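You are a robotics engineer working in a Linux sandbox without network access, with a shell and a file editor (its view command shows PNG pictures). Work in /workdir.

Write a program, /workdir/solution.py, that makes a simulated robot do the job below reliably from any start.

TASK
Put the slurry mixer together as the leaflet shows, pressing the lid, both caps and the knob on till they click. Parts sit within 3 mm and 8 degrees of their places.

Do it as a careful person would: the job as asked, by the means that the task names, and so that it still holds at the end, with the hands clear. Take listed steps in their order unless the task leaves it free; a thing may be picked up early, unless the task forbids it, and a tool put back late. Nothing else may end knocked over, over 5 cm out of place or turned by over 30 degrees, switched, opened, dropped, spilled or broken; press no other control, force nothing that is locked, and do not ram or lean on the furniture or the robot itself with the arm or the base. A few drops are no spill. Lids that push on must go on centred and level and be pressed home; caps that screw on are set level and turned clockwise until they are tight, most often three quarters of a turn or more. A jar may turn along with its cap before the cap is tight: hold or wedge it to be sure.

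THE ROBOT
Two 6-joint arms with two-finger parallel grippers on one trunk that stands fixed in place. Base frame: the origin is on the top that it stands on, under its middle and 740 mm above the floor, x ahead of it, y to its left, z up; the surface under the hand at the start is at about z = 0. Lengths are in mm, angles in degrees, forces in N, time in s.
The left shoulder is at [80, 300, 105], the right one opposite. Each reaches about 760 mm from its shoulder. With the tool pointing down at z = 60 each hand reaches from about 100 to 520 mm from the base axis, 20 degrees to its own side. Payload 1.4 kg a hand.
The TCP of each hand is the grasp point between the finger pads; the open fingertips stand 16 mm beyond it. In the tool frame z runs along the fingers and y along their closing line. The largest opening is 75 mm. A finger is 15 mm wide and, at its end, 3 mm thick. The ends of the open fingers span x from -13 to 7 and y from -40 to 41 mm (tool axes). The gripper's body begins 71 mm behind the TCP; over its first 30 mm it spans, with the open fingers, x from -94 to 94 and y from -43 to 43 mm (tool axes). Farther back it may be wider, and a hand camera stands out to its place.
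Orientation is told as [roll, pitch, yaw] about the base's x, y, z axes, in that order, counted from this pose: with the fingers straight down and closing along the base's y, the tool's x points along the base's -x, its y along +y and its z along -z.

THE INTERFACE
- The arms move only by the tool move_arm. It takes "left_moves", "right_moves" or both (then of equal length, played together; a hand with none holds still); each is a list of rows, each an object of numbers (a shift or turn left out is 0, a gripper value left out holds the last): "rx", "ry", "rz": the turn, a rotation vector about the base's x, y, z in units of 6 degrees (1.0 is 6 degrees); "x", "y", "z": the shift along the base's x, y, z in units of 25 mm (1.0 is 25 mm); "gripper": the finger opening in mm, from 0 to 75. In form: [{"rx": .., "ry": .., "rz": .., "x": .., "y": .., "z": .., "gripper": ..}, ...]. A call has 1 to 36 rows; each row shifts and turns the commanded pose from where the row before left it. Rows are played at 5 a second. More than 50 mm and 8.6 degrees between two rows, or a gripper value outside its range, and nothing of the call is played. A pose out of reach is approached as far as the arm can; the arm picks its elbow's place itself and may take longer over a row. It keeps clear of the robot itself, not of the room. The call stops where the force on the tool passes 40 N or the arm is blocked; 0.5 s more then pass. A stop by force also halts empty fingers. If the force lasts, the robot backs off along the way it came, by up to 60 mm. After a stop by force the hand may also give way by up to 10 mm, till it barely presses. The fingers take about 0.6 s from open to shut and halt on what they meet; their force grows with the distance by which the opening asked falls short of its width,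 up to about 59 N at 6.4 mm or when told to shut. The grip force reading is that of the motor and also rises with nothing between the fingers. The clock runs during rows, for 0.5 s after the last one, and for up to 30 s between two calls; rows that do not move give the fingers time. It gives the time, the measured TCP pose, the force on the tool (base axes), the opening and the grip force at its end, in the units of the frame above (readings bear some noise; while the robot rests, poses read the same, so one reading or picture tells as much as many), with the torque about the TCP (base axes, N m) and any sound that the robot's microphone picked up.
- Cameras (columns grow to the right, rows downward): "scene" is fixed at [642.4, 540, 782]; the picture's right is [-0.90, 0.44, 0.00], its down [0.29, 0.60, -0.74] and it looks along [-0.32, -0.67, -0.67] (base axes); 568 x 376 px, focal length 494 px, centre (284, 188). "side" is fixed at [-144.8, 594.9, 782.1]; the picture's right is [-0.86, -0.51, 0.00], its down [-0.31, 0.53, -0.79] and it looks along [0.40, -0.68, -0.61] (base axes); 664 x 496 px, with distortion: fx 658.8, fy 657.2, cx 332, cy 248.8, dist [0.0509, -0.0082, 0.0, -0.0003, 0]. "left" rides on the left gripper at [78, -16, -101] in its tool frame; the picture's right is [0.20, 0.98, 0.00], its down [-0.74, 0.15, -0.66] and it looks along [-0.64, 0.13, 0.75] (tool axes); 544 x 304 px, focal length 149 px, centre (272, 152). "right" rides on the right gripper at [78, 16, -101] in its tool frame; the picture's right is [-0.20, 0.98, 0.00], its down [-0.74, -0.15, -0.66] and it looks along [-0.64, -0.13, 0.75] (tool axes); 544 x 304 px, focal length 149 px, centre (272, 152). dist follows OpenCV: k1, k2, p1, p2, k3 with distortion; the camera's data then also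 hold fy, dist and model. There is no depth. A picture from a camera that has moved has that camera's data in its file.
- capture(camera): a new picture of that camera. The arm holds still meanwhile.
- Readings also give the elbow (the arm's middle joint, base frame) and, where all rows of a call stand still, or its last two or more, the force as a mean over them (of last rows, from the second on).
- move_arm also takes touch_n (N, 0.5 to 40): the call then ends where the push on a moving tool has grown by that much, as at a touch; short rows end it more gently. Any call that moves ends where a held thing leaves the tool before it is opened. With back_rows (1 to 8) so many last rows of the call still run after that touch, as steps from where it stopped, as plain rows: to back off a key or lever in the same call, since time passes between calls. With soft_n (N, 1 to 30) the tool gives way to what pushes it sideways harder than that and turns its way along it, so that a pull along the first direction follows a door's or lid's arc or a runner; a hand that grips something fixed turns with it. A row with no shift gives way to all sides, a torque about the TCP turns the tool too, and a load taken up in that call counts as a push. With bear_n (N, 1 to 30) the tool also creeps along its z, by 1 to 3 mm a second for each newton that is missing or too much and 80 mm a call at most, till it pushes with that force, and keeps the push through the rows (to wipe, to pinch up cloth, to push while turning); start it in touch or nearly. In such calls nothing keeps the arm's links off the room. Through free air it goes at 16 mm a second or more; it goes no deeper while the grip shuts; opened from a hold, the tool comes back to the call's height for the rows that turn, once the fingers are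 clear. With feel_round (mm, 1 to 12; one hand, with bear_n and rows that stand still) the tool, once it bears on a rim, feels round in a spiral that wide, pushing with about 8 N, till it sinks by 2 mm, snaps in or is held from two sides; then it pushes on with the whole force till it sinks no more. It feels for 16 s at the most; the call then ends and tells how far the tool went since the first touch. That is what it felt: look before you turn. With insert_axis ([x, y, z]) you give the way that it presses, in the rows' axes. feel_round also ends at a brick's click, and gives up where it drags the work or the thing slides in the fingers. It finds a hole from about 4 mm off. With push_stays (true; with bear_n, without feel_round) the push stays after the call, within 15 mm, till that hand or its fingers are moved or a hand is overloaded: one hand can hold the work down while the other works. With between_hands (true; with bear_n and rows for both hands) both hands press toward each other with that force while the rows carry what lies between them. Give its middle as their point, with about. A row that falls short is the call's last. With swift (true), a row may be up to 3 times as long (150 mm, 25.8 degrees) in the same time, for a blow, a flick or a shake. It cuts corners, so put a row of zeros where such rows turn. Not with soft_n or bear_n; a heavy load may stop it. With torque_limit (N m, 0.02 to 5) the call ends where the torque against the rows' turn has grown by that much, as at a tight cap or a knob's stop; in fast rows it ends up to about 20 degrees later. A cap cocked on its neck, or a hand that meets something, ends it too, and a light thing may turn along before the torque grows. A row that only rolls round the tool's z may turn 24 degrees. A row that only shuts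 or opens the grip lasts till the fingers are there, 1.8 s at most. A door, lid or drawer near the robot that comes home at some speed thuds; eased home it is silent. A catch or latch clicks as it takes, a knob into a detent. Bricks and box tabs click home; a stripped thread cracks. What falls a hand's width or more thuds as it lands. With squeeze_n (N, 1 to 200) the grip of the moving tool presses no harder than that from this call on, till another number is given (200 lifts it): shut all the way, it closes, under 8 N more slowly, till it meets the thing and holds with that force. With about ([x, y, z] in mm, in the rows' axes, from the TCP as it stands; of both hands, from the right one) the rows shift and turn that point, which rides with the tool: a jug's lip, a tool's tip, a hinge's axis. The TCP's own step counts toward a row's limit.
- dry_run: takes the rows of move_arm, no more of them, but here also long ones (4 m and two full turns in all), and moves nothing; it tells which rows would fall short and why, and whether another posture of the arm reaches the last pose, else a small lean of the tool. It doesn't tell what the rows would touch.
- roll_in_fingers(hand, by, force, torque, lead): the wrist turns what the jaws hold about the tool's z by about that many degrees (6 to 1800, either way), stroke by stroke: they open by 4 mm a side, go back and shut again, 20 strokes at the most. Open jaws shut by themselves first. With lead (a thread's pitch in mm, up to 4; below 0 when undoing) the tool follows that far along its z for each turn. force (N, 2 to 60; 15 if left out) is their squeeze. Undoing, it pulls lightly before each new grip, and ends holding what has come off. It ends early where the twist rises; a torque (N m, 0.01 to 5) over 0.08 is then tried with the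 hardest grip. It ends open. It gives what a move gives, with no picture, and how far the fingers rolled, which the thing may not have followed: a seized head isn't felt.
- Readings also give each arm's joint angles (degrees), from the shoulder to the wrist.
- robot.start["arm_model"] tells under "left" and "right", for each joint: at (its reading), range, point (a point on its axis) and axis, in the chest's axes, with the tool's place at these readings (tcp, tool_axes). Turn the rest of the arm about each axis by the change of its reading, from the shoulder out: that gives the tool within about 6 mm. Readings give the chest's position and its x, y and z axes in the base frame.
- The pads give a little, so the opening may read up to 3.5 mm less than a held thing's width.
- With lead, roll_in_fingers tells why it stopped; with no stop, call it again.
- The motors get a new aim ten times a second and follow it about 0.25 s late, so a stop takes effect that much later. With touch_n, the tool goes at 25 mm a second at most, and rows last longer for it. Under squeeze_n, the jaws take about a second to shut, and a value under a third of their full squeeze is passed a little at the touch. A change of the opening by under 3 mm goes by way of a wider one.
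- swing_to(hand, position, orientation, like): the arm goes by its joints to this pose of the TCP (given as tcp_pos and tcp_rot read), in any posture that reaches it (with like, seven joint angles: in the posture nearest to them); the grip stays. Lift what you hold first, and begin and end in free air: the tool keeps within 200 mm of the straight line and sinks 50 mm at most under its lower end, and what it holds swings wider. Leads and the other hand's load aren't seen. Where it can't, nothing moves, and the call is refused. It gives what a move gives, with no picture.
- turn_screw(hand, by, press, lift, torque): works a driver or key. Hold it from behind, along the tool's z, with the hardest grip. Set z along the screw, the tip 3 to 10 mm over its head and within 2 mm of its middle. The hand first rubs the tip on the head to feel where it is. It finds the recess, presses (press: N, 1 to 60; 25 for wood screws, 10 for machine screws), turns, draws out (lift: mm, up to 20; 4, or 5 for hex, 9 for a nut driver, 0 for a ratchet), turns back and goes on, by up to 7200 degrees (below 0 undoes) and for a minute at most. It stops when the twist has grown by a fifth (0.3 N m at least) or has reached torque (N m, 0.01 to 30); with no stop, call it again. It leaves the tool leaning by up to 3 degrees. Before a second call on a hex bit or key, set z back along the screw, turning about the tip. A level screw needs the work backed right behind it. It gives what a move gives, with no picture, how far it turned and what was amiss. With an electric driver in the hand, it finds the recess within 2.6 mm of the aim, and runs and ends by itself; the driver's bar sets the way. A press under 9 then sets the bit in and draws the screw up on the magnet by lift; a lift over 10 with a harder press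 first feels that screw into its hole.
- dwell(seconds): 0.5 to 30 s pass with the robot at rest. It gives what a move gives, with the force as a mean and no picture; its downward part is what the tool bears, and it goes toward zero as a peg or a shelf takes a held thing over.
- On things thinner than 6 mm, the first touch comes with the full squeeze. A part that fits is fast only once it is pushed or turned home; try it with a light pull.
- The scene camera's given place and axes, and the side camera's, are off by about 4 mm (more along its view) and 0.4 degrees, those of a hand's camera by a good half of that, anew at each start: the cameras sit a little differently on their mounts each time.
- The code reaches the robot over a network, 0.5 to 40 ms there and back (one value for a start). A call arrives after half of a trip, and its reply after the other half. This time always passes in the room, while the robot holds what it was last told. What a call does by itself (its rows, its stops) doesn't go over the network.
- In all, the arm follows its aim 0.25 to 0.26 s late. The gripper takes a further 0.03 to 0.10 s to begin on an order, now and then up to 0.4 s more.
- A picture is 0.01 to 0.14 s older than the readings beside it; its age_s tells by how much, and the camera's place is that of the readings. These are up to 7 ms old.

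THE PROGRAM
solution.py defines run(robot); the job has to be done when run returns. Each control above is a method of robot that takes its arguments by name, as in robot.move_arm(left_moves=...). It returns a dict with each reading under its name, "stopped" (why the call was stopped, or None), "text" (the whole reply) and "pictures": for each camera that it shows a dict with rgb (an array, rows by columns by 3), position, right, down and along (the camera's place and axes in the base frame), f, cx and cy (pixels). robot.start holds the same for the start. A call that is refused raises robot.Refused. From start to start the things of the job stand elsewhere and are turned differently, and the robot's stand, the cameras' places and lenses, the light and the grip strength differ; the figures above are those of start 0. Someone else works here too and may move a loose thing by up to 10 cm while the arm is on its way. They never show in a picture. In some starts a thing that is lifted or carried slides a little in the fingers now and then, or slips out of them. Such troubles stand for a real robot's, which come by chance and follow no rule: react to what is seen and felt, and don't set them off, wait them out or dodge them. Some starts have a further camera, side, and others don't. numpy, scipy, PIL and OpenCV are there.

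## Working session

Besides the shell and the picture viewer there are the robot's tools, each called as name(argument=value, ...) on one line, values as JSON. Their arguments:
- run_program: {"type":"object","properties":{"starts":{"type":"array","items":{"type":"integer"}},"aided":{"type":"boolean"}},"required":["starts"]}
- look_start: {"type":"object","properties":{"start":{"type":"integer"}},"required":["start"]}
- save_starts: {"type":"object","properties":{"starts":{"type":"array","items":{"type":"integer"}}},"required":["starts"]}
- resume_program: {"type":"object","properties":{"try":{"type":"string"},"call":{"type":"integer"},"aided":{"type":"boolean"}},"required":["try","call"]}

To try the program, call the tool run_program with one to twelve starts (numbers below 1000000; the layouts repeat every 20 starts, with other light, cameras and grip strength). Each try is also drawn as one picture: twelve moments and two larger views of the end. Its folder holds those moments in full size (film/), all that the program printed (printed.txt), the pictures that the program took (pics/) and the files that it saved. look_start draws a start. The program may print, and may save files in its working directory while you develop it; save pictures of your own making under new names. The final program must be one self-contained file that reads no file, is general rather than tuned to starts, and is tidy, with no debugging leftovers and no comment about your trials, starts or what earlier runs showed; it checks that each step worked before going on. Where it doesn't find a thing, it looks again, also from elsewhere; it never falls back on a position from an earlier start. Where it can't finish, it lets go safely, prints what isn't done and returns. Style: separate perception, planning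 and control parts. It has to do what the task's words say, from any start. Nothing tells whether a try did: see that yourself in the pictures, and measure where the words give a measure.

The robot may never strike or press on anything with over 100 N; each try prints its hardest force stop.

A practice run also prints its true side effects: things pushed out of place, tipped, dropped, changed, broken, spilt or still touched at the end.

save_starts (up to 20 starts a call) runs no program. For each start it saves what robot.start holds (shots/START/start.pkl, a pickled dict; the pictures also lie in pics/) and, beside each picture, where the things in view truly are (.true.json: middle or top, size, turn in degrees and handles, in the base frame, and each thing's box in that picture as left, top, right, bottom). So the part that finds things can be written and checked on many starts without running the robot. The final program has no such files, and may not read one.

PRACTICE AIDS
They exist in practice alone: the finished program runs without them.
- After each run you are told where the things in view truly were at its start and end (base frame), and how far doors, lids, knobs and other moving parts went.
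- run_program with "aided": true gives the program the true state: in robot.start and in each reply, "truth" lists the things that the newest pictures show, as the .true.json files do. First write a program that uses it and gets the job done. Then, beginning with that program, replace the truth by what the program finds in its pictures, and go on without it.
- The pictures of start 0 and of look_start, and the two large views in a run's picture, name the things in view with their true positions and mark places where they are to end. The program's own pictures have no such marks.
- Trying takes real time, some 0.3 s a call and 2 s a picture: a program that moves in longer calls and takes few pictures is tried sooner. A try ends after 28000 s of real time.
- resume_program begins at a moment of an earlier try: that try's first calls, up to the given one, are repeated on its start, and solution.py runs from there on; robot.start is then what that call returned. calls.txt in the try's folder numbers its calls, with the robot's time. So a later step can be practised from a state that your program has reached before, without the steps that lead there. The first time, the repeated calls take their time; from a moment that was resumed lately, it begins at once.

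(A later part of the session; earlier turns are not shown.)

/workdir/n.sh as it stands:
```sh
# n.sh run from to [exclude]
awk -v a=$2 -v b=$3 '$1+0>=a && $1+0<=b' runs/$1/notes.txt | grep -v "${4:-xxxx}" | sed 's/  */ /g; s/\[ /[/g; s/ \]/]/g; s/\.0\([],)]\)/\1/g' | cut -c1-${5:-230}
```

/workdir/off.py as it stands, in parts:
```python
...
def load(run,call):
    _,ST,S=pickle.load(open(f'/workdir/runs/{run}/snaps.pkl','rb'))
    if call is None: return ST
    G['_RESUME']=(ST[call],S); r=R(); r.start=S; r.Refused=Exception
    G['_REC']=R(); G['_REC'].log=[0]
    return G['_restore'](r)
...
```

run_program(starts=[240,241,243,244,245,247,248,249,250,251,255,256], aided=true)

```text
start 240: the program ran to its end; ended at 1212 s after 498 calls; force stops 0; side effects: none; picture: runs/039_start240/film.png
truly, at the start (base frame, mm): mixer jug middle [241.0, -196.0, 55.0], turned -107.0 degrees; square shaft middle [465.0, 19.0, 81.0], turned -84.0 degrees; wire beater middle [136.0, -25.0, 15.0], turned -157.0 degrees; beater spacer middle [467.0, 116.0, 6.0], turned 41.0 degrees; wire beater middle [367.0, 26.0, 15.0], turned -46.0 degrees; shaft bush middle [455.0, -137.0, 12.0], turned 134.0 degrees; mixer crank middle [376.0, -103.0, 12.0], turned 79.0 degrees; mixer lid middle [398.0, -235.0, 13.0], turned -73.0 degrees; shaft cap middle [497.0, -213.0, 8.0], turned -129.0 degrees; crank knob middle [235.0, -33.0, 14.0], turned -84.0 degrees; spout cap middle [491.0, -321.0, 8.0], turned 17.0 degrees; broccoli crown middle [386.0, 279.0, 29.0], turned -146.0 degrees; broccoli crown middle [386.0, 207.0, 29.0], turned -99.0 degrees; pineapple chunk middle [312.0, 279.0, 18.0], turned -177.0 degrees; pineapple chunk middle [313.0, 206.0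, 18.0], turned -130.0 degrees; vegetable board middle [314.0, 207.0, 5.0], turned -90.0 degrees
truly, at the end (base frame, mm): mixer jug middle [241.0, -196.0, 55.0], turned -107.0 degrees; square shaft middle [247.0, -176.0, 83.0], turned -19.0 degrees; wire beater middle [247.0, -176.0, 85.0], turned 161.0 degrees; beater spacer middle [246.0, -176.0, 65.0], turned 71.0 degrees; wire beater middle [247.0, -176.0, 43.0], turned -19.0 degrees; shaft bush middle [247.0, -176.0, 126.0], turned 161.0 degrees; mixer crank middle [241.0, -195.0, 150.0], turned -106.0 degrees; mixer lid middle [247.0, -177.0, 115.0], turned -106.0 degrees; shaft cap middle [247.0, -176.0, 158.0], turned -110.0 degrees; crank knob middle [235.0, -217.0, 160.0], turned -110.0 degrees; spout cap middle [214.0, -167.0, 123.0], turned 38.0 degrees; pineapple chunk middle [312.0, 279.0, 18.0], turned -177.0 degrees; broccoli crown middle [386.0, 279.0, 29.0], turned -146.0 degrees; mushroom cap middle [242.0, 279.0, 21.0], turned 121.0 degrees; pineapple chunk middle [313.0, 206.0, 18.0], turned -130.0 degrees; broccoli crown middle [386.0, 207.0, 29.0], turned -99.0 degrees
The mixer is put together.

start 241: the program ran to its end; ended at 1256 s after 529 calls; force stops 0; side effects: none; picture: runs/039_start241/film.png
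truly, at the start (base frame, mm): mixer jug middle [356.0, -135.0, 55.0], turned -90.0 degrees; square shaft middle [468.0, -10.0, 81.0], turned -95.0 degrees; wire beater middle [184.0, -87.0, 15.0], turned -106.0 degrees; beater spacer middle [306.0, -251.0, 6.0], turned 53.0 degrees; wire beater middle [288.0, 13.0, 15.0], turned -94.0 degrees; shaft bush middle [482.0, -225.0, 12.0], turned -23.0 degrees; mixer crank middle [409.0, -288.0, 12.0], turned -150.0 degrees; mixer lid middle [206.0, -257.0, 13.0], turned -116.0 degrees; shaft cap middle [120.0, 48.0, 8.0], turned -12.0 degrees; crank knob middle [377.0, -15.0, 14.0], turned 129.0 degrees; spout cap middle [438.0, -97.0, 8.0], turned -129.0 degrees; broccoli crown middle [386.0, 279.0, 29.0], turned -146.0 degrees; broccoli crown middle [386.0, 207.0, 29.0], turned -99.0 degrees; pineapple chunk middle [312.0, 279.0, 18.0], turned -177.0 degrees; pineapple chunk middle [313.0, 206.0, 18.0], turned -130.0 degrees; vegetable board middle [314.0, 207.0, 5.0], turned -90.0 degrees
truly, at the end (base frame, mm): mixer jug middle [356.0, -135.0, 55.0], turned -90.0 degrees; square shaft middle [356.0, -115.0, 83.0], turned -90.0 degrees; wire beater middle [356.0, -115.0, 85.0], turned -91.0 degrees; beater spacer middle [356.0, -114.0, 65.0], turned 90.0 degrees; wire beater middle [356.0, -114.0, 43.0], turned -89.0 degrees; shaft bush middle [356.0, -115.0, 126.0], turned -2.0 degrees; mixer crank middle [356.0, -134.0, 150.0], turned -91.0 degrees; mixer lid middle [356.0, -115.0, 115.0], turned -91.0 degrees; shaft cap middle [356.0, -114.0, 158.0], turned -58.0 degrees; crank knob middle [356.0, -157.0, 160.0], turned 166.0 degrees; spout cap middle [322.0, -115.0, 123.0], turned -107.0 degrees; pineapple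 chunk middle [312.0, 279.0, 18.0], turned -177.0 degrees; broccoli crown middle [386.0, 279.0, 29.0], turned -146.0 degrees; mushroom cap middle [242.0, 279.0, 21.0], turned 121.0 degrees; pineapple chunk middle [313.0, 206.0, 18.0], turned -130.0 degrees; broccoli crown middle [386.0, 207.0, 29.0], turned -99.0 degrees
Setback with the lid: it is not where it was
The mixer is put together.

start 243: the program ran to its end; ended at 977 s after 444 calls; force stops 0; side effects: none; picture: runs/039_start243/film.png
truly, at the start (base frame, mm): mixer jug middle [360.0, -135.0, 55.0], turned -90.0 degrees; square shaft middle [479.0, -51.0, 81.0], turned -89.0 degrees; wire beater middle [205.0, -5.0, 15.0], turned -66.0 degrees; beater spacer middle [196.0, -137.0, 6.0], turned 168.0 degrees; wire beater middle [378.0, 33.0, 15.0], turned -77.0 degrees; shaft bush middle [167.0, -236.0, 12.0], turned -55.0 degrees; mixer crank middle [261.0, -121.0, 12.0], turned -163.0 degrees; mixer lid middle [348.0, -284.0, 13.0], turned -7.0 degrees; shaft cap middle [484.0, -202.0, 8.0], turned 123.0 degrees; crank knob middle [85.0, -134.0, 14.0], turned -43.0 degrees; spout cap middle [219.0, -222.0, 8.0], turned -74.0 degrees; broccoli crown middle [386.0, 279.0, 29.0], turned -146.0 degrees; broccoli crown middle [386.0, 207.0, 29.0], turned -99.0 degrees; pineapple chunk middle [312.0, 279.0, 18.0], turned -177.0 degrees; pineapple chunk middle [313.0, 206.0, 18.0], turned -130.0 degrees; vegetable board middle [314.0, 207.0, 5.0], turned -90.0 degrees
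truly, at the end (base frame, mm): mixer jug middle [360.0, -135.0, 55.0], turned -90.0 degrees; square shaft middle [361.0, -115.0, 83.0], turned -91.0 degrees; wire beater middle [361.0, -114.0, 44.0], turned -91.0 degrees; beater spacer middle [361.0, -114.0, 65.0], turned 179.0 degrees; wire beater middle [361.0, -115.0, 85.0], turned -88.0 degrees; shaft bush middle [361.0, -115.0, 126.0], turned 0.0 degrees; mixer crank middle [361.0, -135.0, 150.0], turned -91.0 degrees; mixer lid middle [360.0, -115.0, 115.0], turned -90.0 degrees; shaft cap middle [361.0, -115.0, 158.0], turned 132.0 degrees; crank knob middle [361.0, -157.0, 160.0], turned -70.0 degrees; spout cap middle [326.0, -115.0, 123.0], turned -37.0 degrees; pineapple chunk middle [312.0, 279.0, 18.0], turned -177.0 degrees; broccoli crown middle [386.0, 279.0, 29.0], turned -146.0 degrees; mushroom cap middle [242.0, 279.0, 21.0], turned 121.0 degrees; pineapple chunk middle [313.0, 206.0, 18.0], turned -130.0 degrees; broccoli crown middle [386.0, 207.0, 29.0], turned -99.0 degrees
The mixer is put together.

start 244: the program ran to its end; ended at 1100 s after 478 calls; force stops 0; side effects: none; picture: runs/039_start244/film.png
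truly, at the start (base frame, mm): mixer jug middle [445.0, -138.0, 55.0], turned -100.0 degrees; square shaft middle [416.0, 8.0, 81.0], turned -79.0 degrees; wire beater middle [126.0, -144.0, 15.0], turned 165.0 degrees; beater spacer middle [256.0, -145.0, 6.0], turned 0.0 degrees; wire beater middle [326.0, 39.0, 15.0], turned -6.0 degrees; shaft bush middle [270.0, -45.0, 12.0], turned -85.0 degrees; mixer crank middle [233.0, -262.0, 12.0], turned 109.0 degrees; mixer lid middle [346.0, -287.0, 13.0], turned -99.0 degrees; shaft cap middle [135.0, -240.0, 8.0], turned 41.0 degrees; crank knob middle [330.0, -123.0, 14.0], turned 34.0 degrees; spout cap middle [491.0, -326.0, 8.0], turned 77.0 degrees; broccoli crown middle [386.0, 279.0, 29.0], turned -146.0 degrees; broccoli crown middle [386.0, 207.0, 29.0], turned -99.0 degrees; pineapple chunk middle [312.0, 279.0, 18.0], turned -177.0 degrees; pineapple chunk middle [313.0, 206.0, 18.0], turned -130.0 degrees; vegetable board middle [314.0, 207.0, 5.0], turned -90.0 degrees
truly, at the end (base frame, mm): mixer jug middle [446.0, -138.0, 55.0], turned -100.0 degrees; square shaft middle [449.0, -118.0, 83.0], turned -100.0 degrees; wire beater middle [450.0, -118.0, 43.0], turned 80.0 degrees; beater spacer middle [449.0, -118.0, 65.0], turned -9.0 degrees; wire beater middle [449.0, -117.0, 85.0], turned -10.0 degrees; shaft bush middle [449.0, -118.0, 126.0], turned -100.0 degrees; mixer crank middle [446.0, -137.0, 150.0], turned -100.0 degrees; mixer lid middle [449.0, -118.0, 115.0], turned -101.0 degrees; shaft cap middle [450.0, -118.0, 158.0], turned -27.0 degrees; crank knob middle [442.0, -159.0, 160.0], turned 24.0 degrees; spout cap middle [416.0, -112.0, 123.0], turned 104.0 degrees; pineapple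 chunk middle [312.0, 279.0, 18.0], turned -177.0 degrees; broccoli crown middle [386.0, 279.0, 29.0], turned -146.0 degrees; mushroom cap middle [242.0, 279.0, 21.0], turned 121.0 degrees; pineapple chunk middle [313.0, 206.0, 18.0], turned -130.0 degrees; broccoli crown middle [386.0, 207.0, 29.0], turned -99.0 degrees
The mixer is put together.

start 245: the program ran to its end; ended at 1051 s after 449 calls; force stops 0; side effects: none; picture: runs/039_start245/film.png
truly, at the start (base frame, mm): mixer jug middle [357.0, -224.0, 55.0], turned -94.0 degrees; square shaft middle [473.0, -46.0, 81.0], turned -98.0 degrees; wire beater middle [155.0, -130.0, 15.0], turned -25.0 degrees; beater spacer middle [483.0, -160.0, 6.0], turned -63.0 degrees; wire beater middle [285.0, -73.0, 15.0], turned -29.0 degrees; shaft bush middle [121.0, -448.0, 12.0], turned 140.0 degrees; mixer crank middle [191.0, -380.0, 12.0], turned -10.0 degrees; mixer lid middle [395.0, -384.0, 13.0], turned 169.0 degrees; shaft cap middle [307.0, -322.0, 8.0], turned -89.0 degrees; crank knob middle [381.0, -104.0, 14.0], turned 13.0 degrees; spout cap middle [265.0, -290.0, 8.0], turned 45.0 degrees; skewer rack middle [361.0, 345.0, 94.0], turned -90.0 degrees; broccoli crown middle [386.0, 179.0, 29.0], turned -146.0 degrees; pineapple chunk middle [312.0, 179.0, 18.0], turned -177.0 degrees; steel skewer middle [411.0, 483.0, 90.0], turned -90.0 degrees; broccoli crown middle [386.0, 107.0, 29.0], turned -99.0 degrees
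truly, at the end (base frame, mm): mixer jug middle [357.0, -224.0, 55.0], turned -94.0 degrees; square shaft middle [359.0, -204.0, 83.0], turned -94.0 degrees; wire beater middle [359.0, -204.0, 85.0], turned -90.0 degrees; beater spacer middle [359.0, -204.0, 65.0], turned -5.0 degrees; wire beater middle [359.0, -204.0, 43.0], turned -6.0 degrees; shaft bush middle [359.0, -205.0, 126.0], turned 177.0 degrees; mixer crank middle [358.0, -224.0, 150.0], turned -94.0 degrees; mixer lid middle [359.0, -205.0, 115.0], turned -95.0 degrees; shaft cap middle [359.0, -204.0, 158.0], turned -78.0 degrees; crank knob middle [356.0, -246.0, 160.0], turned 38.0 degrees; spout cap middle [325.0, -202.0, 123.0], turned 71.0 degrees; skewer rack middle [361.0, 345.0, 94.0], turned -90.0 degrees; pineapple chunk middle [312.0, 179.0, 18.0], turned -177.0 degrees; broccoli crown middle [386.0, 179.0, 29.0], turned -146.0 degrees; mushroom cap middle [242.0, 179.0, 21.0], turned 121.0 degrees; rack knob middle [226.0, 428.0, 11.0], turned 90.0 degrees
The mixer is put together.

start 247: the program ran to its end; ended at 1697 s after 814 calls; force stops 0; side effects: none; picture: runs/039_start247/film.png
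truly, at the start (base frame, mm): mixer jug middle [348.0, -127.0, 55.0], turned -160.0 degrees; square shaft middle [461.0, -2.0, 81.0], turned -67.0 degrees; wire beater middle [187.0, 29.0, 15.0], turned 172.0 degrees; beater spacer middle [205.0, -310.0, 6.0], turned 176.0 degrees; wire beater middle [324.0, 19.0, 15.0], turned 61.0 degrees; shaft bush middle [154.0, -318.0, 12.0], turned 97.0 degrees; mixer crank middle [146.0, -69.0, 12.0], turned 56.0 degrees; mixer lid middle [326.0, -287.0, 13.0], turned -132.0 degrees; shaft cap middle [214.0, -94.0, 8.0], turned -87.0 degrees; crank knob middle [181.0, -144.0, 14.0], turned -143.0 degrees; spout cap middle [80.0, -181.0, 8.0], turned 8.0 degrees; broccoli crown middle [386.0, 279.0, 29.0], turned -146.0 degrees; broccoli crown middle [386.0, 207.0, 29.0], turned -99.0 degrees; pineapple chunk middle [312.0, 279.0, 18.0], turned -177.0 degrees; pineapple chunk middle [313.0, 206.0, 18.0], turned -130.0 degrees; vegetable board middle [314.0, 207.0, 5.0], turned -90.0 degrees
truly, at the end (base frame, mm): mixer jug middle [348.0, -127.0, 55.0], turned -160.0 degrees; square shaft middle [366.0, -120.0, 83.0], turned -70.0 degrees; wire beater middle [367.0, -120.0, 43.0], turned 111.0 degrees; beater spacer middle [366.0, -120.0, 65.0], turned -70.0 degrees; wire beater middle [366.0, -120.0, 85.0], turned 109.0 degrees; shaft bush middle [154.0, -318.0, 12.0], turned 97.0 degrees; mixer crank middle [146.0, -69.0, 12.0], turned 56.0 degrees; mixer lid middle [366.0, -120.0, 115.0], turned -159.0 degrees; shaft cap middle [214.0, -94.0, 8.0], turned -87.0 degrees; crank knob middle [181.0, -144.0, 14.0], turned -143.0 degrees; spout cap middle [25.0, -183.0, 8.0], turned 4.0 degrees; pineapple chunk middle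 [312.0, 279.0, 18.0], turned -177.0 degrees; broccoli crown middle [386.0, 279.0, 29.0], turned -146.0 degrees; mushroom cap middle [242.0, 279.0, 21.0], turned 121.0 degrees; pineapple chunk middle [313.0, 206.0, 18.0], turned -130.0 degrees; mushroom cap middle [242.0, 207.0, 21.0], turned 168.0 degrees
Setback with the spout cap: it is not where it was
Setback with the spout cap: something is in the hand's way
Setback with the spout cap: something is in the hand's way
Setback with the spout cap: something is in the hand's way
Setback with the spout cap: the arm fell short
Setback with the spout cap: something is in the hand's way
Setback with the spout cap: something is in the hand's way
Setback with the spout cap: the arm fell short
Setback with the spout cap: something is in the hand's way
Setback with the spout cap: the arm fell short
Setback with the spout cap: something is in the hand's way
Setback with the spout cap: something is in the hand's way
Setback with the spout cap: the arm fell short
Setback with the spout cap: something is in the hand's way
Stopped: the spout cap could not be put in its place. Not put on: spout cap, bush, crank, shaft cap, knob

start 248: the program ran to its end; ended at 961 s after 433 calls; force stops 0; side effects: none; picture: runs/039_start248/film.png
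truly, at the start (base frame, mm): mixer jug middle [373.0, -123.0, 55.0], turned 75.0 degrees; square shaft middle [467.0, 46.0, 81.0], turned -90.0 degrees; wire beater middle [120.0, 3.0, 15.0], turned 97.0 degrees; beater spacer middle [399.0, 31.0, 6.0], turned -78.0 degrees; wire beater middle [130.0, -106.0, 15.0], turned -17.0 degrees; shaft bush middle [273.0, -140.0, 12.0], turned -56.0 degrees; mixer crank middle [125.0, -196.0, 12.0], turned 40.0 degrees; mixer lid middle [343.0, -288.0, 13.0], turned 95.0 degrees; shaft cap middle [214.0, -136.0, 8.0], turned 180.0 degrees; crank knob middle [239.0, 48.0, 14.0], turned -177.0 degrees; spout cap middle [233.0, -235.0, 8.0], turned -179.0 degrees; broccoli crown middle [386.0, 279.0, 29.0], turned -146.0 degrees; broccoli crown middle [386.0, 207.0, 29.0], turned -99.0 degrees; pineapple chunk middle [312.0, 279.0, 18.0], turned -177.0 degrees; pineapple chunk middle [313.0, 206.0, 18.0], turned -130.0 degrees; vegetable board middle [314.0, 207.0, 5.0], turned -90.0 degrees
truly, at the end (base frame, mm): mixer jug middle [373.0, -123.0, 55.0], turned 75.0 degrees; square shaft middle [369.0, -141.0, 83.0], turned -107.0 degrees; wire beater middle [369.0, -141.0, 44.0], turned 73.0 degrees; beater spacer middle [368.0, -141.0, 65.0], turned -106.0 degrees; wire beater middle [369.0, -141.0, 86.0], turned -16.0 degrees; shaft bush middle [368.0, -141.0, 126.0], turned -107.0 degrees; mixer crank middle [374.0, -121.0, 150.0], turned 76.0 degrees; mixer lid middle [368.0, -142.0, 115.0], turned 75.0 degrees; shaft cap middle [369.0, -141.0, 158.0], turned 164.0 degrees; crank knob middle [380.0, -99.0, 159.0], turned 164.0 degrees; spout cap middle [401.0, -151.0, 123.0], turned 175.0 degrees; pineapple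 chunk middle [312.0, 279.0, 18.0], turned -177.0 degrees; broccoli crown middle [386.0, 279.0, 29.0], turned -146.0 degrees; mushroom cap middle [242.0, 279.0, 21.0], turned 121.0 degrees; pineapple chunk middle [313.0, 206.0, 18.0], turned -130.0 degrees; broccoli crown middle [386.0, 207.0, 29.0], turned -99.0 degrees
The mixer is put together.

start 249: the program ran to its end; ended at 1178 s after 503 calls; force stops 0; side effects: none; picture: runs/039_start249/film.png
truly, at the start (base frame, mm): mixer jug middle [334.0, -122.0, 55.0], turned -92.0 degrees; square shaft middle [466.0, 0.0, 81.0], turned -90.0 degrees; wire beater middle [242.0, 41.0, 15.0], turned -101.0 degrees; beater spacer middle [258.0, -162.0, 6.0], turned -22.0 degrees; wire beater middle [368.0, 31.0, 15.0], turned -66.0 degrees; shaft bush middle [194.0, -311.0, 12.0], turned -42.0 degrees; mixer crank middle [436.0, -140.0, 12.0], turned 55.0 degrees; mixer lid middle [387.0, -300.0, 13.0], turned 43.0 degrees; shaft cap middle [141.0, -47.0, 8.0], turned 113.0 degrees; crank knob middle [176.0, -97.0, 14.0], turned 123.0 degrees; spout cap middle [125.0, -213.0, 8.0], turned 95.0 degrees; broccoli crown middle [386.0, 279.0, 29.0], turned -146.0 degrees; broccoli crown middle [386.0, 207.0, 29.0], turned -99.0 degrees; pineapple chunk middle [312.0, 279.0, 18.0], turned -177.0 degrees; pineapple chunk middle [313.0, 206.0, 18.0], turned -130.0 degrees; vegetable board middle [314.0, 207.0, 5.0], turned -90.0 degrees
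truly, at the end (base frame, mm): mixer jug middle [334.0, -122.0, 55.0], turned -91.0 degrees; square shaft middle [334.0, -102.0, 83.0], turned -91.0 degrees; wire beater middle [334.0, -102.0, 44.0], turned -93.0 degrees; beater spacer middle [334.0, -103.0, 65.0], turned -1.0 degrees; wire beater middle [334.0, -103.0, 85.0], turned -1.0 degrees; shaft bush middle [334.0, -103.0, 126.0], turned 88.0 degrees; mixer crank middle [333.0, -123.0, 150.0], turned -91.0 degrees; mixer lid middle [335.0, -102.0, 115.0], turned -92.0 degrees; shaft cap middle [334.0, -103.0, 158.0], turned 80.0 degrees; crank knob middle [333.0, -145.0, 160.0], turned 95.0 degrees; spout cap middle [301.0, -101.0, 123.0], turned -108.0 degrees; pineapple chunk middle [312.0, 279.0, 18.0], turned -177.0 degrees; broccoli crown middle [386.0, 279.0, 29.0], turned -146.0 degrees; mushroom cap middle [242.0, 279.0, 21.0], turned 121.0 degrees; pineapple chunk middle [313.0, 206.0, 18.0], turned -130.0 degrees; broccoli crown middle [386.0, 207.0, 29.0], turned -99.0 degrees
The mixer is put together.

start 250: the program ran to its end; ended at 1188 s after 503 calls; force stops 0; side effects: none; picture: runs/039_start250/film.png
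truly, at the start (base frame, mm): mixer jug middle [301.0, -112.0, 55.0], turned -87.0 degrees; square shaft middle [451.0, -9.0, 81.0], turned -70.0 degrees; wire beater middle [110.0, -101.0, 15.0], turned -13.0 degrees; beater spacer middle [388.0, -174.0, 6.0], turned 179.0 degrees; wire beater middle [264.0, 25.0, 15.0], turned 114.0 degrees; shaft bush middle [185.0, -131.0, 12.0], turned 177.0 degrees; mixer crank middle [280.0, -300.0, 12.0], turned 128.0 degrees; mixer lid middle [395.0, -291.0, 13.0], turned -114.0 degrees; shaft cap middle [196.0, -175.0, 8.0], turned 12.0 degrees; crank knob middle [212.0, -231.0, 14.0], turned -120.0 degrees; spout cap middle [219.0, -59.0, 8.0], turned -36.0 degrees; broccoli crown middle [386.0, 279.0, 29.0], turned -146.0 degrees; broccoli crown middle [386.0, 207.0, 29.0], turned -99.0 degrees; pineapple chunk middle [312.0, 279.0, 18.0], turned -177.0 degrees; pineapple chunk middle [313.0, 206.0, 18.0], turned -130.0 degrees; vegetable board middle [314.0, 207.0, 5.0], turned -90.0 degrees
truly, at the end (base frame, mm): mixer jug middle [302.0, -111.0, 55.0], turned -89.0 degrees; square shaft middle [301.0, -92.0, 83.0], turned -89.0 degrees; wire beater middle [302.0, -92.0, 44.0], turned -88.0 degrees; beater spacer middle [301.0, -92.0, 65.0], turned -179.0 degrees; wire beater middle [301.0, -92.0, 86.0], turned 93.0 degrees; shaft bush middle [301.0, -92.0, 126.0], turned -177.0 degrees; mixer crank middle [301.0, -112.0, 150.0], turned -89.0 degrees; mixer lid middle [301.0, -91.0, 115.0], turned -88.0 degrees; shaft cap middle [301.0, -92.0, 158.0], turned 26.0 degrees; crank knob middle [302.0, -135.0, 159.0], turned -87.0 degrees; spout cap middle [267.0, -92.0, 123.0], turned -29.0 degrees; pineapple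 chunk middle [312.0, 279.0, 18.0], turned -177.0 degrees; broccoli crown middle [386.0, 279.0, 29.0], turned -146.0 degrees; mushroom cap middle [242.0, 279.0, 21.0], turned 121.0 degrees; vegetable board middle [314.0, 207.0, 5.0], turned -90.0 degrees; skewer rack middle [361.0, 445.0, 94.0], turned -90.0 degrees
The mixer is put together.

start 251: the program ran to its end; ended at 1308 s after 565 calls; force stops 0; side effects: none; picture: runs/039_start251/film.png
truly, at the start (base frame, mm): mixer jug middle [350.0, -106.0, 55.0], turned 9.0 degrees; square shaft middle [473.0, -27.0, 81.0], turned -102.0 degrees; wire beater middle [220.0, 37.0, 15.0], turned -92.0 degrees; beater spacer middle [458.0, -286.0, 6.0], turned -106.0 degrees; wire beater middle [373.0, 42.0, 15.0], turned -94.0 degrees; shaft bush middle [206.0, -309.0, 12.0], turned 108.0 degrees; mixer crank middle [210.0, -219.0, 12.0], turned -65.0 degrees; mixer lid middle [133.0, -86.0, 13.0], turned 67.0 degrees; shaft cap middle [112.0, -196.0, 8.0], turned 56.0 degrees; crank knob middle [296.0, -229.0, 14.0], turned 49.0 degrees; spout cap middle [158.0, -229.0, 8.0], turned 76.0 degrees; broccoli crown middle [386.0, 279.0, 29.0], turned -146.0 degrees; broccoli crown middle [386.0, 207.0, 29.0], turned -99.0 degrees; pineapple chunk middle [312.0, 279.0, 18.0], turned -177.0 degrees; pineapple chunk middle [313.0, 206.0, 18.0], turned -130.0 degrees; vegetable board middle [314.0, 207.0, 5.0], turned -90.0 degrees
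truly, at the end (base frame, mm): mixer jug middle [350.0, -106.0, 55.0], turned 9.0 degrees; square shaft middle [331.0, -108.0, 83.0], turned -80.0 degrees; wire beater middle [331.0, -108.0, 86.0], turned -82.0 degrees; beater spacer middle [331.0, -109.0, 65.0], turned -79.0 degrees; wire beater middle [331.0, -109.0, 44.0], turned -80.0 degrees; shaft bush middle [331.0, -108.0, 126.0], turned -170.0 degrees; mixer crank middle [352.0, -105.0, 150.0], turned 8.0 degrees; mixer lid middle [331.0, -109.0, 115.0], turned 6.0 degrees; shaft cap middle [332.0, -108.0, 158.0], turned -72.0 degrees; crank knob middle [374.0, -102.0, 159.0], turned 62.0 degrees; spout cap middle [334.0, -143.0, 123.0], turned -11.0 degrees; pineapple chunk middle [312.0, 279.0, 18.0], turned -177.0 degrees; broccoli crown middle [386.0, 279.0, 29.0], turned -146.0 degrees; mushroom cap middle [242.0, 279.0, 21.0], turned 121.0 degrees; pineapple chunk middle [313.0, 206.0, 18.0], turned -130.0 degrees; broccoli crown middle [386.0, 207.0, 29.0], turned -99.0 degrees
Setback with the spout cap: it does not go on
Setback with the shaft cap: the arm fell short
The mixer is put together.

start 255: the program ran to its end; ended at 1131 s after 487 calls; force stops 0; side effects: none; picture: runs/039_start255/film.png
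truly, at the start (base frame, mm): mixer jug middle [387.0, -121.0, 55.0], turned -90.0 degrees; square shaft middle [462.0, -8.0, 81.0], turned -95.0 degrees; wire beater middle [129.0, -57.0, 15.0], turned 72.0 degrees; beater spacer middle [217.0, -228.0, 6.0], turned -89.0 degrees; wire beater middle [271.0, 38.0, 15.0], turned -106.0 degrees; shaft bush middle [176.0, -169.0, 12.0], turned -19.0 degrees; mixer crank middle [241.0, -91.0, 12.0], turned 93.0 degrees; mixer lid middle [406.0, -291.0, 13.0], turned 10.0 degrees; shaft cap middle [479.0, -116.0, 8.0], turned -129.0 degrees; crank knob middle [257.0, -234.0, 14.0], turned 31.0 degrees; spout cap middle [310.0, -314.0, 8.0], turned -117.0 degrees; broccoli crown middle [386.0, 279.0, 29.0], turned -146.0 degrees; broccoli crown middle [386.0, 207.0, 29.0], turned -99.0 degrees; pineapple chunk middle [312.0, 279.0, 18.0], turned -177.0 degrees; pineapple chunk middle [313.0, 206.0, 18.0], turned -130.0 degrees; vegetable board middle [314.0, 207.0, 5.0], turned -90.0 degrees
truly, at the end (base frame, mm): mixer jug middle [387.0, -121.0, 55.0], turned -90.0 degrees; square shaft middle [387.0, -101.0, 83.0], turned -89.0 degrees; wire beater middle [387.0, -101.0, 86.0], turned 0.0 degrees; beater spacer middle [387.0, -101.0, 65.0], turned -92.0 degrees; wire beater middle [387.0, -101.0, 44.0], turned -88.0 degrees; shaft bush middle [387.0, -101.0, 126.0], turned -87.0 degrees; mixer crank middle [388.0, -121.0, 150.0], turned -91.0 degrees; mixer lid middle [387.0, -101.0, 115.0], turned -90.0 degrees; shaft cap middle [388.0, -102.0, 158.0], turned 161.0 degrees; crank knob middle [388.0, -144.0, 159.0], turned 51.0 degrees; spout cap middle [353.0, -101.0, 123.0], turned -80.0 degrees; pineapple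 chunk middle [312.0, 279.0, 18.0], turned -177.0 degrees; broccoli crown middle [386.0, 279.0, 29.0], turned -146.0 degrees; mushroom cap middle [242.0, 279.0, 21.0], turned 121.0 degrees; pineapple chunk middle [313.0, 206.0, 18.0], turned -130.0 degrees; broccoli crown middle [386.0, 207.0, 29.0], turned -99.0 degrees
The mixer is put together.

start 256: the program ran to its end; ended at 1043 s after 454 calls; force stops 0; side effects: none; picture: runs/039_start256/film.png
truly, at the start (base frame, mm): mixer jug middle [432.0, -129.0, 55.0], turned -116.0 degrees; square shaft middle [468.0, 3.0, 81.0], turned -91.0 degrees; wire beater middle [136.0, 27.0, 15.0], turned 104.0 degrees; beater spacer middle [327.0, -122.0, 6.0], turned -175.0 degrees; wire beater middle [304.0, 31.0, 15.0], turned -43.0 degrees; shaft bush middle [201.0, -279.0, 12.0], turned 180.0 degrees; mixer crank middle [264.0, -314.0, 12.0], turned 101.0 degrees; mixer lid middle [102.0, -136.0, 13.0], turned -114.0 degrees; shaft cap middle [373.0, -291.0, 8.0], turned -23.0 degrees; crank knob middle [228.0, -83.0, 14.0], turned -164.0 degrees; spout cap middle [213.0, -146.0, 8.0], turned -148.0 degrees; broccoli crown middle [386.0, 279.0, 29.0], turned -146.0 degrees; broccoli crown middle [386.0, 207.0, 29.0], turned -99.0 degrees; pineapple chunk middle [312.0, 279.0, 18.0], turned -177.0 degrees; pineapple chunk middle [313.0, 206.0, 18.0], turned -130.0 degrees; vegetable board middle [314.0, 207.0, 5.0], turned -90.0 degrees
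truly, at the end (base frame, mm): mixer jug middle [432.0, -129.0, 55.0], turned -116.0 degrees; square shaft middle [441.0, -111.0, 83.0], turned -26.0 degrees; wire beater middle [440.0, -111.0, 85.0], turned 65.0 degrees; beater spacer middle [441.0, -111.0, 65.0], turned 153.0 degrees; wire beater middle [441.0, -111.0, 44.0], turned -25.0 degrees; shaft bush middle [441.0, -111.0, 126.0], turned -116.0 degrees; mixer crank middle [431.0, -129.0, 150.0], turned -116.0 degrees; mixer lid middle [441.0, -111.0, 115.0], turned -116.0 degrees; shaft cap middle [440.0, -111.0, 158.0], turned 4.0 degrees; crank knob middle [421.0, -149.0, 160.0], turned 165.0 degrees; spout cap middle [411.0, -96.0, 123.0], turned -175.0 degrees; pineapple chunk middle [312.0, 279.0, 18.0], turned -177.0 degrees; broccoli crown middle [386.0, 279.0, 29.0], turned -146.0 degrees; mushroom cap middle [242.0, 279.0, 21.0], turned 121.0 degrees; pineapple chunk middle [313.0, 206.0, 18.0], turned -130.0 degrees; broccoli crown middle [386.0, 207.0, 29.0], turned -99.0 degrees
The mixer is put together.
```

```bash
cd /workdir && grep "SAVE" runs/039_start247/notes.txt | tail -2; sh n.sh 039_start247 260 600 "confirm [^s]\|confirm sh\|RESYNC left\|checkjug" 200 | awk '/SAVE 5/{f=1} f' | head -90
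```

```text
183 SAVE 4 cpu 78
229 SAVE 5 cpu 87
```

```bash
cd /workdir && sed -n 1,94p m/c_build.py
```

```text
# ======================================================================
# Models: the robot
# ======================================================================

JOINTS = [0, 1, 3, 4, 5, 6]                             # the readings list a seventh joint that these arms lack
MAST = Shape().bulk(50, 0, 85).bulk(16, 0, 2000)        # the camera post on the base's origin
# Cuts through a finger in the tool's frame: z, least x, greatest x, thickness.
FINGER = np.array([(15, -4, 5, 2.5), (-8, -24, 7, 7), (-36, -46, 7, 18), (-50, -63, 7, 23),
                   (-63, -76, 7, 23)], float)
PAD = np.array([-2.0, 0.0, 10.0])       # where the fingertips hold a part


def hand_shape(opening):
    """What a hand hides from a camera."""
    hand = Shape()
    for side, cuts in itertools.product((1, -1), (FINGER[:2], FINGER[1:])):
        hand.solid([(x, side * (opening / 2 + y), z)
                    for z, back, front, thick in cuts for x in (back, front) for y in (0, thick)])
    hand.solid(list(itertools.product((-94, 6), (-43, 43), (-92, -63))))
    return hand.prism(30 * heading(np.arange(0, 360, 30)) - (44, 0, 0), -140, -92)


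def hand_balls(opening, lens):
    """Balls (x, y, z, radius) in the tool's frame that fill a hand and its camera."""
    balls = []
    for z in (14, 10, 5, -1, -8, -17, -27, -39, -50, -60):
        back, front, thick = (np.interp(-z, -FINGER[:, 0], FINGER[:, k]) for k in (1, 2, 3))
        r = max(thick / 2, 2)
        for side in (1, -1):
            balls += [(x, side * (opening / 2 + r), z, r + 0.3) for x in np.linspace(back + r, front - r, 5)]
            balls += [(x, side * (opening / 2 + thick - 2), z, 4) for x in (back + 2, front - 2) if thick > 7]
    balls += [(x, y, -77, 17) for x in (-80, -56, -32, -8) for y in (-30, 0, 30)]
    balls += [(x, y, z, 4) for x in np.linspace(-92, 4, 5) for y in (-41, 41) for z in (-66, -90)]
    balls += [(-44, 0, z, 32) for z in (-110, -140, -175)]
    camera = lens + (7, 0, -8)
    balls += [(*(camera + share * ((-44, 0, -128) - camera)), 8) for share in (0.2, 0.35, 0.5, 0.65)]
    return np.array(balls + [(*camera, 18)], float)


class Kinematics:
    """An arm as its motors see it. Joint angles and poses may come in stacks."""

    SQUARE = np.array([0, 0, 90, 90, 90, 0.0])      # upper arm upright, forearm level, fingers down
    STRETCHED = 24.0                                # the elbow is not opened beyond this

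    def __init__(self, start, side):
        model, chest = start["arm_model"][side], np.round(start["chest position"])
        self.limits = np.array(model["range"], float)[JOINTS]
        self.limits[2, 0] = self.STRETCHED
        self.zero = np.array(model["at"])[JOINTS]
        self.points = np.array(model["point"])[JOINTS] + chest
        self.axes = unit(np.array(model["axis"])[JOINTS])
        square = self.links(self.SQUARE)
        self.zero = self.SQUARE
        self.tool = pose(apply(square[5], model["tcp"] + chest), FINGERS_DOWN)
        self.axes = np.array([link[:3, :3] @ axis for link, axis in zip(square, self.axes)]).round()
        self.points = np.array([apply(link, point) for link, point in zip(square, self.points)]).round()
        self.points[4:] = (*self.points[3, :2], self.points[4, 2])
        self.foot = self.points[0] * (1, 1, 0)

    def links(self, q):
        """How each of the six links has moved from the reference posture."""
        turns = rot((np.asarray(q, float) - self.zero)[..., None] * self.axes)
        links = pose(self.points - np.einsum("...jab,jb->...ja", turns, self.points), turns)
        for j in range(1, 6):
            links[..., j, :, :] = links[..., j - 1, :, :] @ links[..., j, :, :]
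        return links

    def forward(self, q):
        return self.links(q)[..., 5, :, :] @ self.tool

    def backward(self, tool):
        """Joint angles with the elbow up; beyond the limits where the pose is out of reach."""
        shoulder, elbow, fore, wrist = self.points[1:5] - self.foot
        at = apply(tool, apply(inverse(self.tool), self.points[4])) - self.foot
        swing = bearing(at)
        m = rot(np.multiply.outer(-swing, UP)) @ tool[..., :3, :3] @ FINGERS_DOWN
        pitch = np.arctan2(m[..., 0, 2], m[..., 2, 2])
        lean, roll = -np.arcsin(m[..., 1, 2].clip(-1, 1)), np.arctan2(m[..., 1, 0], m[..., 1, 1])
        out = norm(at[..., :2], axis=-1) - shoulder[0] + norm(fore - wrist) * np.sin(pitch)
        up = at[..., 2] - shoulder[2] + norm(fore - wrist) * np.cos(pitch)
        a, b, c = norm(elbow - shoulder), norm(fore - elbow), np.hypot(out, up)
        lift = np.arctan2(out, up) - np.arccos(np.clip((a * a + c * c - b * b) / (2 * a * c), -1, 1))
        bend = np.arccos(np.clip((c * c - a * a - b * b) / (2 * a * b), -1, 1)) - np.arccos((fore - elbow)[2] / b)
        turns = np.stack([np.radians(swing), lift, bend, pitch - lift - bend, lean, roll], -1)
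        return self.zero + np.degrees(turns) * self.axes.sum(1)

    def room(self, q):
        """Degrees to the nearest joint limit."""
        return np.minimum(q - self.limits[:, 0], self.limits[:, 1] - q).min(-1)

    def within(self, q, room):
        """The nearest posture that leaves this room to all joint limits."""
        return np.clip(q, self.limits[:, 0] + room, self.limits[:, 1] - room)
```

```bash
cd /workdir && sh n.sh 039_start247 229 480 "confirm [^s]\|confirm sh\|RESYNC left\|checkjug" 200 | head -80; python3 - <<'EOF'
import pickle
L=pickle.load(open('runs/039_start247/log.pkl','rb'))
print(L[0][2]['arm_model']['right']['range'])
for i in range(265,290):
    o=L[i][2]
    if L[i][0]=='move_arm': print(i,len(list(L[i][1].values())[0]),o.get('right_tcp_pos'),o.get('right_tcp_rot'),o.get('right_ft_force'),o.get('right_wrist_torque'),o.get('right_joint angles'))
EOF
```

```text
229 SAVE 5 cpu 87
229 grasp spout cap 32.14 True tilt 10 [81. -37. 151. 54. 92. 27.] [37. 19. 79. 73. 82. -43.]
232 no way right [82. -29. 137. 61. 92. 27.]
232 grasp spout cap 30.52 True tilt -10 [72. -12. 142. 58. 84. 17.] [47. 16. 85. 76. 98. -93.]
235 drift [0.2 0.2 -0.6 0.2 0. -0.2]
237 drift [-0.1 0.8 0.1 -0. -0.5 -0.4]
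237 confirm spout cap 0.01 [-1.1 0.82 -0. -0. -0. 0.]
237 confirm spout cap 0.20 [-1.44 -8.77 0. -0. 0. 0.]
237 SETBACK it is not where it was
268 refind spout cap 0.55 (array([18.91, -181.11, 0.]), 0) [([25, -183, 8], 4, 0, [0, 15])]
268 grasp spout cap 36.25 True tilt 10 [108. -34. 150. 52. 93. 31.] [37. 18. 79. 73. 81. -43.]
271 drift [-0.1 0.3 -0.3 -0.1 0.2 -0.1]
273 drift [1.2 1.7 -0.2 -0. 0.2 -0.]
273 confirm spout cap 0.81 [0.2 -0.14 0. -0. 0. 0.]
274 down [-2.49 9.47 3.38 2.25 0.53 -0.02]
274 SETBACK something is in the hand's way
305 refind spout cap 0.56 (array([18.94, -180.96, -0.]), 0) [([25, -183, 8], 4, 0, [0, 15])]
305 grasp spout cap 36.34 True tilt 10 [108. -34. 150. 52. 93. 31.] [37. 18. 79. 73. 81. -43.]
308 drift [-0.1 -0.3 -0.3 -0. 0.3 0.]
310 drift [0.9 1.5 -0.3 0. 0.2 0.1]
310 confirm spout cap 0.81 [0.26 -0.15 0. -0. 0. 0.]
311 down [-2.76 9.13 3.37 2.32 0.66 0.03]
311 SETBACK something is in the hand's way
342 refind spout cap 0.55 (array([18.84, -180.71, -0.]), 0) [([25, -183, 8], 4, 0, [0, 15])]
342 grasp spout cap 36.48 True tilt 10 [108. -33. 150. 52. 93. 31.] [37. 18. 79. 73. 81. -43.]
345 drift [-0.1 -0.2 -1.1 -0.2 0.3 -0.]
347 drift [0.7 1.7 -0.6 -0. 0.2 0.1]
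347 confirm spout cap 0.81 [0.2 -0.12 0. -0. 0. 0.]
348 down [-1.84 9.48 2.7 2.18 0.57 -0.02]
348 SETBACK something is in the hand's way
379 refind spout cap 0.55 (array([19.07, -181.08, -0.]), 0) [([25, -183, 8], 4, 0, [0, 15])]
379 grasp spout cap 33.00 True tilt 20 [120. -32. 149. 62. 107. 96.] [33. 12. 87. 66. 72. -53.]
382 drift [-0.4 0.4 -1.1 -0.1 0.4 0.2]
384 drift [1.8 0.5 0.6 0. -0.1 -0.]
384 confirm spout cap 0.81 [0.05 -0. 0. 0. -0. -0.]
385 down [-3.57 6.82 2.56 1.85 0.96 -0.17]
386 settle [-3.72 6.7 1.5 1.58 0.85 -0.17]
387 TEXT right hand out of reach, approached as far as the arm can: row 4 (row 4: the arm would meet the robot's body; short by 6.0 mm and 2.0 degrees)
387 SETBACK the arm fell short
389 RESYNC right [0.56 -0.11 -0.89 -2.13 0.07 0.87] [118. -31. 134. 76. 107. 94.]
390 grasp spout cap 32.93 True tilt 10 [105. -33. 149. 59. 97. 80.] [37. 19. 79. 73. 81. -43.]
393 no way right [105. -30. 136. 69. 97. 81.]
393 grasp spout cap 36.02 True tilt 10 [107. -33. 149. 52. 93. 30.] [37. 19. 79. 73. 81. -43.]
396 no way right [107. -29. 136. 61. 93. 30.]
396 grasp spout cap 29.78 True tilt -10 [87. -15. 144. 56. 81. 40.] [48. 16. 85. 76. 98. -93.]
399 no way right [89. -15. 131. 68. 80. 42.]
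399 grasp spout cap 32.89 True tilt 10 [107. -33. 149. 52. 94. 37.] [37. 19. 79. 73. 81. -43.]
402 no way right [107. -29. 136. 62. 94. 37.]
402 grasp spout cap 32.49 True tilt 15 [109. -33. 149. 60. 73. -88.] [35. 16. 83. 70. 76. -52.]
405 no way right [108. -29. 136. 70. 72. -88.]
405 grasp spout cap 29.25 True tilt 10 [116. -33. 149. 56. 78. -66.] [37. 19. 79. 73. 81. -43.]
408 no way right [114. -29. 136. 66. 78. -67.]
408 grasp spout cap 33.41 True tilt 15 [112. -33. 149. 60. 102. 88.] [35. 16. 83. 70. 76. -52.]
411 no way right [112. -30. 136. 70. 102. 87.]
411 grasp spout cap 31.56 True tilt 15 [109. -31. 148. 63. 73. -103.] [35. 16. 83. 70. 76. -52.]
414 no way right [109. -28. 135. 73. 73. -104.]
414 grasp spout cap 32.96 True tilt 20 [119. -32. 149. 62. 107. 95.] [33. 13. 87. 66. 72. -53.]
417 no way right [118. -29. 136. 71. 107. 94.]
417 grasp spout cap 26.37 True tilt -35 [73. 9. 136. 62. 69. 28.] [58. 19. 92. 72. 122. -81.]
420 no way right [75. 5. 127. 75. 68. 30.]
420 grasp spout cap 29.94 True tilt 10 [116. -33. 149. 61. 78. -96.] [37. 19. 79. 73. 81. -43.]
423 no way right [115. -30. 136. 71. 78. -97.]
423 grasp spout cap 31.73 True tilt 10 [108. -33. 149. 51. 91. 23.] [37. 19. 79. 73. 81. -43.]
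426 no way right [108. -29. 136. 60. 91. 23.]
426 grasp spout cap 27.87 True tilt -25 [66. -10. 147. 57. 69. 46.] [55. 17. 90. 73. 113. -86.]
429 no way right [70. -13. 137. 69. 67. 50.]
429 grasp spout cap 32.19 True tilt 10 [116. -33. 149. 60. 78. -88.] [37. 19. 79. 73. 81. -43.]
432 no way right [115. -29. 136. 70. 78. -90.]
432 grasp spout cap 31.13 True tilt 10 [116. -33. 149. 57. 78. -73.] [37. 19. 79. 73. 81. -43.]
435 no way right [114. -29. 136. 67. 78. -75.]
435 grasp spout cap 31.90 True tilt 10 [116. -33. 149. 59. 78. -81.] [37. 19. 79. 73. 81. -43.]
438 no way right [115. -29. 136. 69. 78. -82.]
438 grasp spout cap 32.86 True tilt 20 [102. -32. 149. 62. 68. -95.] [33. 13. 87. 66. 72. -53.]
441 no way right [102. -29. 136. 71. 68. -95.]
441 grasp spout cap 32.67 True tilt 20 [102. -30. 148. 63. 68. -103.] [33. 13. 87. 66. 72. -53.]
444 no way right [102. -27. 135. 73. 68. -103.]
444 grasp spout cap 29.24 True tilt 30 [87. -29. 149. 64. 58. -104.] [44. 13. 88. 70. 117. 73.]
447 no way right [90. -27. 136. 73. 58. -101.]
447 grasp spout cap 31.66 True tilt 15 [112. -34. 149. 59. 102. 80.] [35. 16. 83. 70. 76. -52.]
450 no way right [112. -30. 136. 68. 102. 79.]
[[-148.0, 173.0], [-88.0, 118.0], [0.0, 0.0], [2.0, 175.0], [-88.0, 88.0], [2.0, 178.0], [-118.0, 118.0]]
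266 17 [303.2, -111.9, 235.3] [8.4, 13.5, -85.0] [1.3, 0.2, 2.5] [-0.05, 0.05, -0.03] [25.0, -5.0, 0.0, 88.1, 84.2, 80.4, 112.1]
268 26 [312.1, -299.1, 253.0] [0.1, -35.1, 0.2] [0.0, -0.6, 0.7] [0.01, 0.0, 0.03] [0.2, -20.2, 0.0, 95.0, 70.1, 89.9, 0.0]
270 22 [133.9, -111.6, 145.1] [5.7, -20.6, 45.8] [-0.4, 0.1, -0.2] [0.0, 0.03, -0.02] [65.9, -25.9, 0.0, 120.1, 64.4, 91.5, 18.8]
272 16 [-2.8, -155.8, 77.3] [4.1, -12.0, 76.4] [-0.3, -0.2, 0.3] [0.01, 0.03, -0.01] [108.2, -29.5, 0.0, 136.4, 60.8, 92.8, 31.1]
274 16 [4.0, -165.3, 45.6] [4.9, -13.8, 76.1] [-0.4, 0.8, 0.9] [-0.05, -0.12, 0.04] [107.1, -34.0, 0.0, 145.8, 53.8, 92.8, 30.0]
275 4 [2.9, -164.6, 45.7] [5.3, -13.9, 76.0] [-0.3, 1.2, 1.1] [0.06, -0.01, 0.01] [107.1, -34.0, 0.0, 145.8, 53.5, 92.5, 30.1]
276 16 [0.8, -155.9, 94.0] [5.0, -13.4, 76.1] [-1.2, -0.6, -1.5] [0.04, 0.02, -0.01] [106.9, -31.7, 0.0, 133.8, 63.8, 92.5, 29.9]
278 29 [312.7, -300.2, 252.0] [-0.1, -34.7, 0.2] [-0.4, -0.6, -0.7] [-0.02, -0.03, 0.04] [0.0, -19.7, 0.0, 94.8, 70.2, 90.0, -0.2]
279 13 [299.3, -343.1, 212.5] [-0.2, -12.9, -10.1] [-1.1, -0.7, -1.3] [0.01, 0.0, -0.01] [-10.1, -5.2, 0.0, 88.4, 83.9, 90.2, 0.0]
281 27 [330.4, -442.5, 227.3] [-12.4, 4.5, 89.7] [0.1, 0.0, 0.4] [0.01, -0.02, 0.0] [-20.0, -5.0, 0.0, 87.9, 83.9, 90.0, -110.2]
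283 16 [409.6, -500.6, 240.0] [-21.1, 2.7, 48.1] [-2.6, 0.8, -1.1] [-0.03, -0.04, 0.03] [-19.9, 19.9, 0.0, 58.1, 83.3, 100.1, -70.1]
285 20 [535.0, -288.0, 227.2] [-22.2, -4.3, 96.5] [5.9, 0.8, 5.5] [-0.04, 0.03, -0.03] [5.2, 33.3, 0.0, 40.3, 84.3, 85.5, -89.6]
287 16 [364.9, -262.9, 233.8] [-8.2, 13.8, 129.8] [0.9, -0.7, 0.4] [0.01, -0.02, -0.05] [19.9, -5.1, 0.0, 88.5, 84.0, 100.0, -112.0]
289 21 [269.1, -232.8, 218.9] [-14.1, -16.5, 67.0] [0.6, 0.7, 1.0] [-0.01, 0.06, -0.02] [25.1, -19.9, 0.0, 99.9, 78.4, 89.9, -39.8]
```

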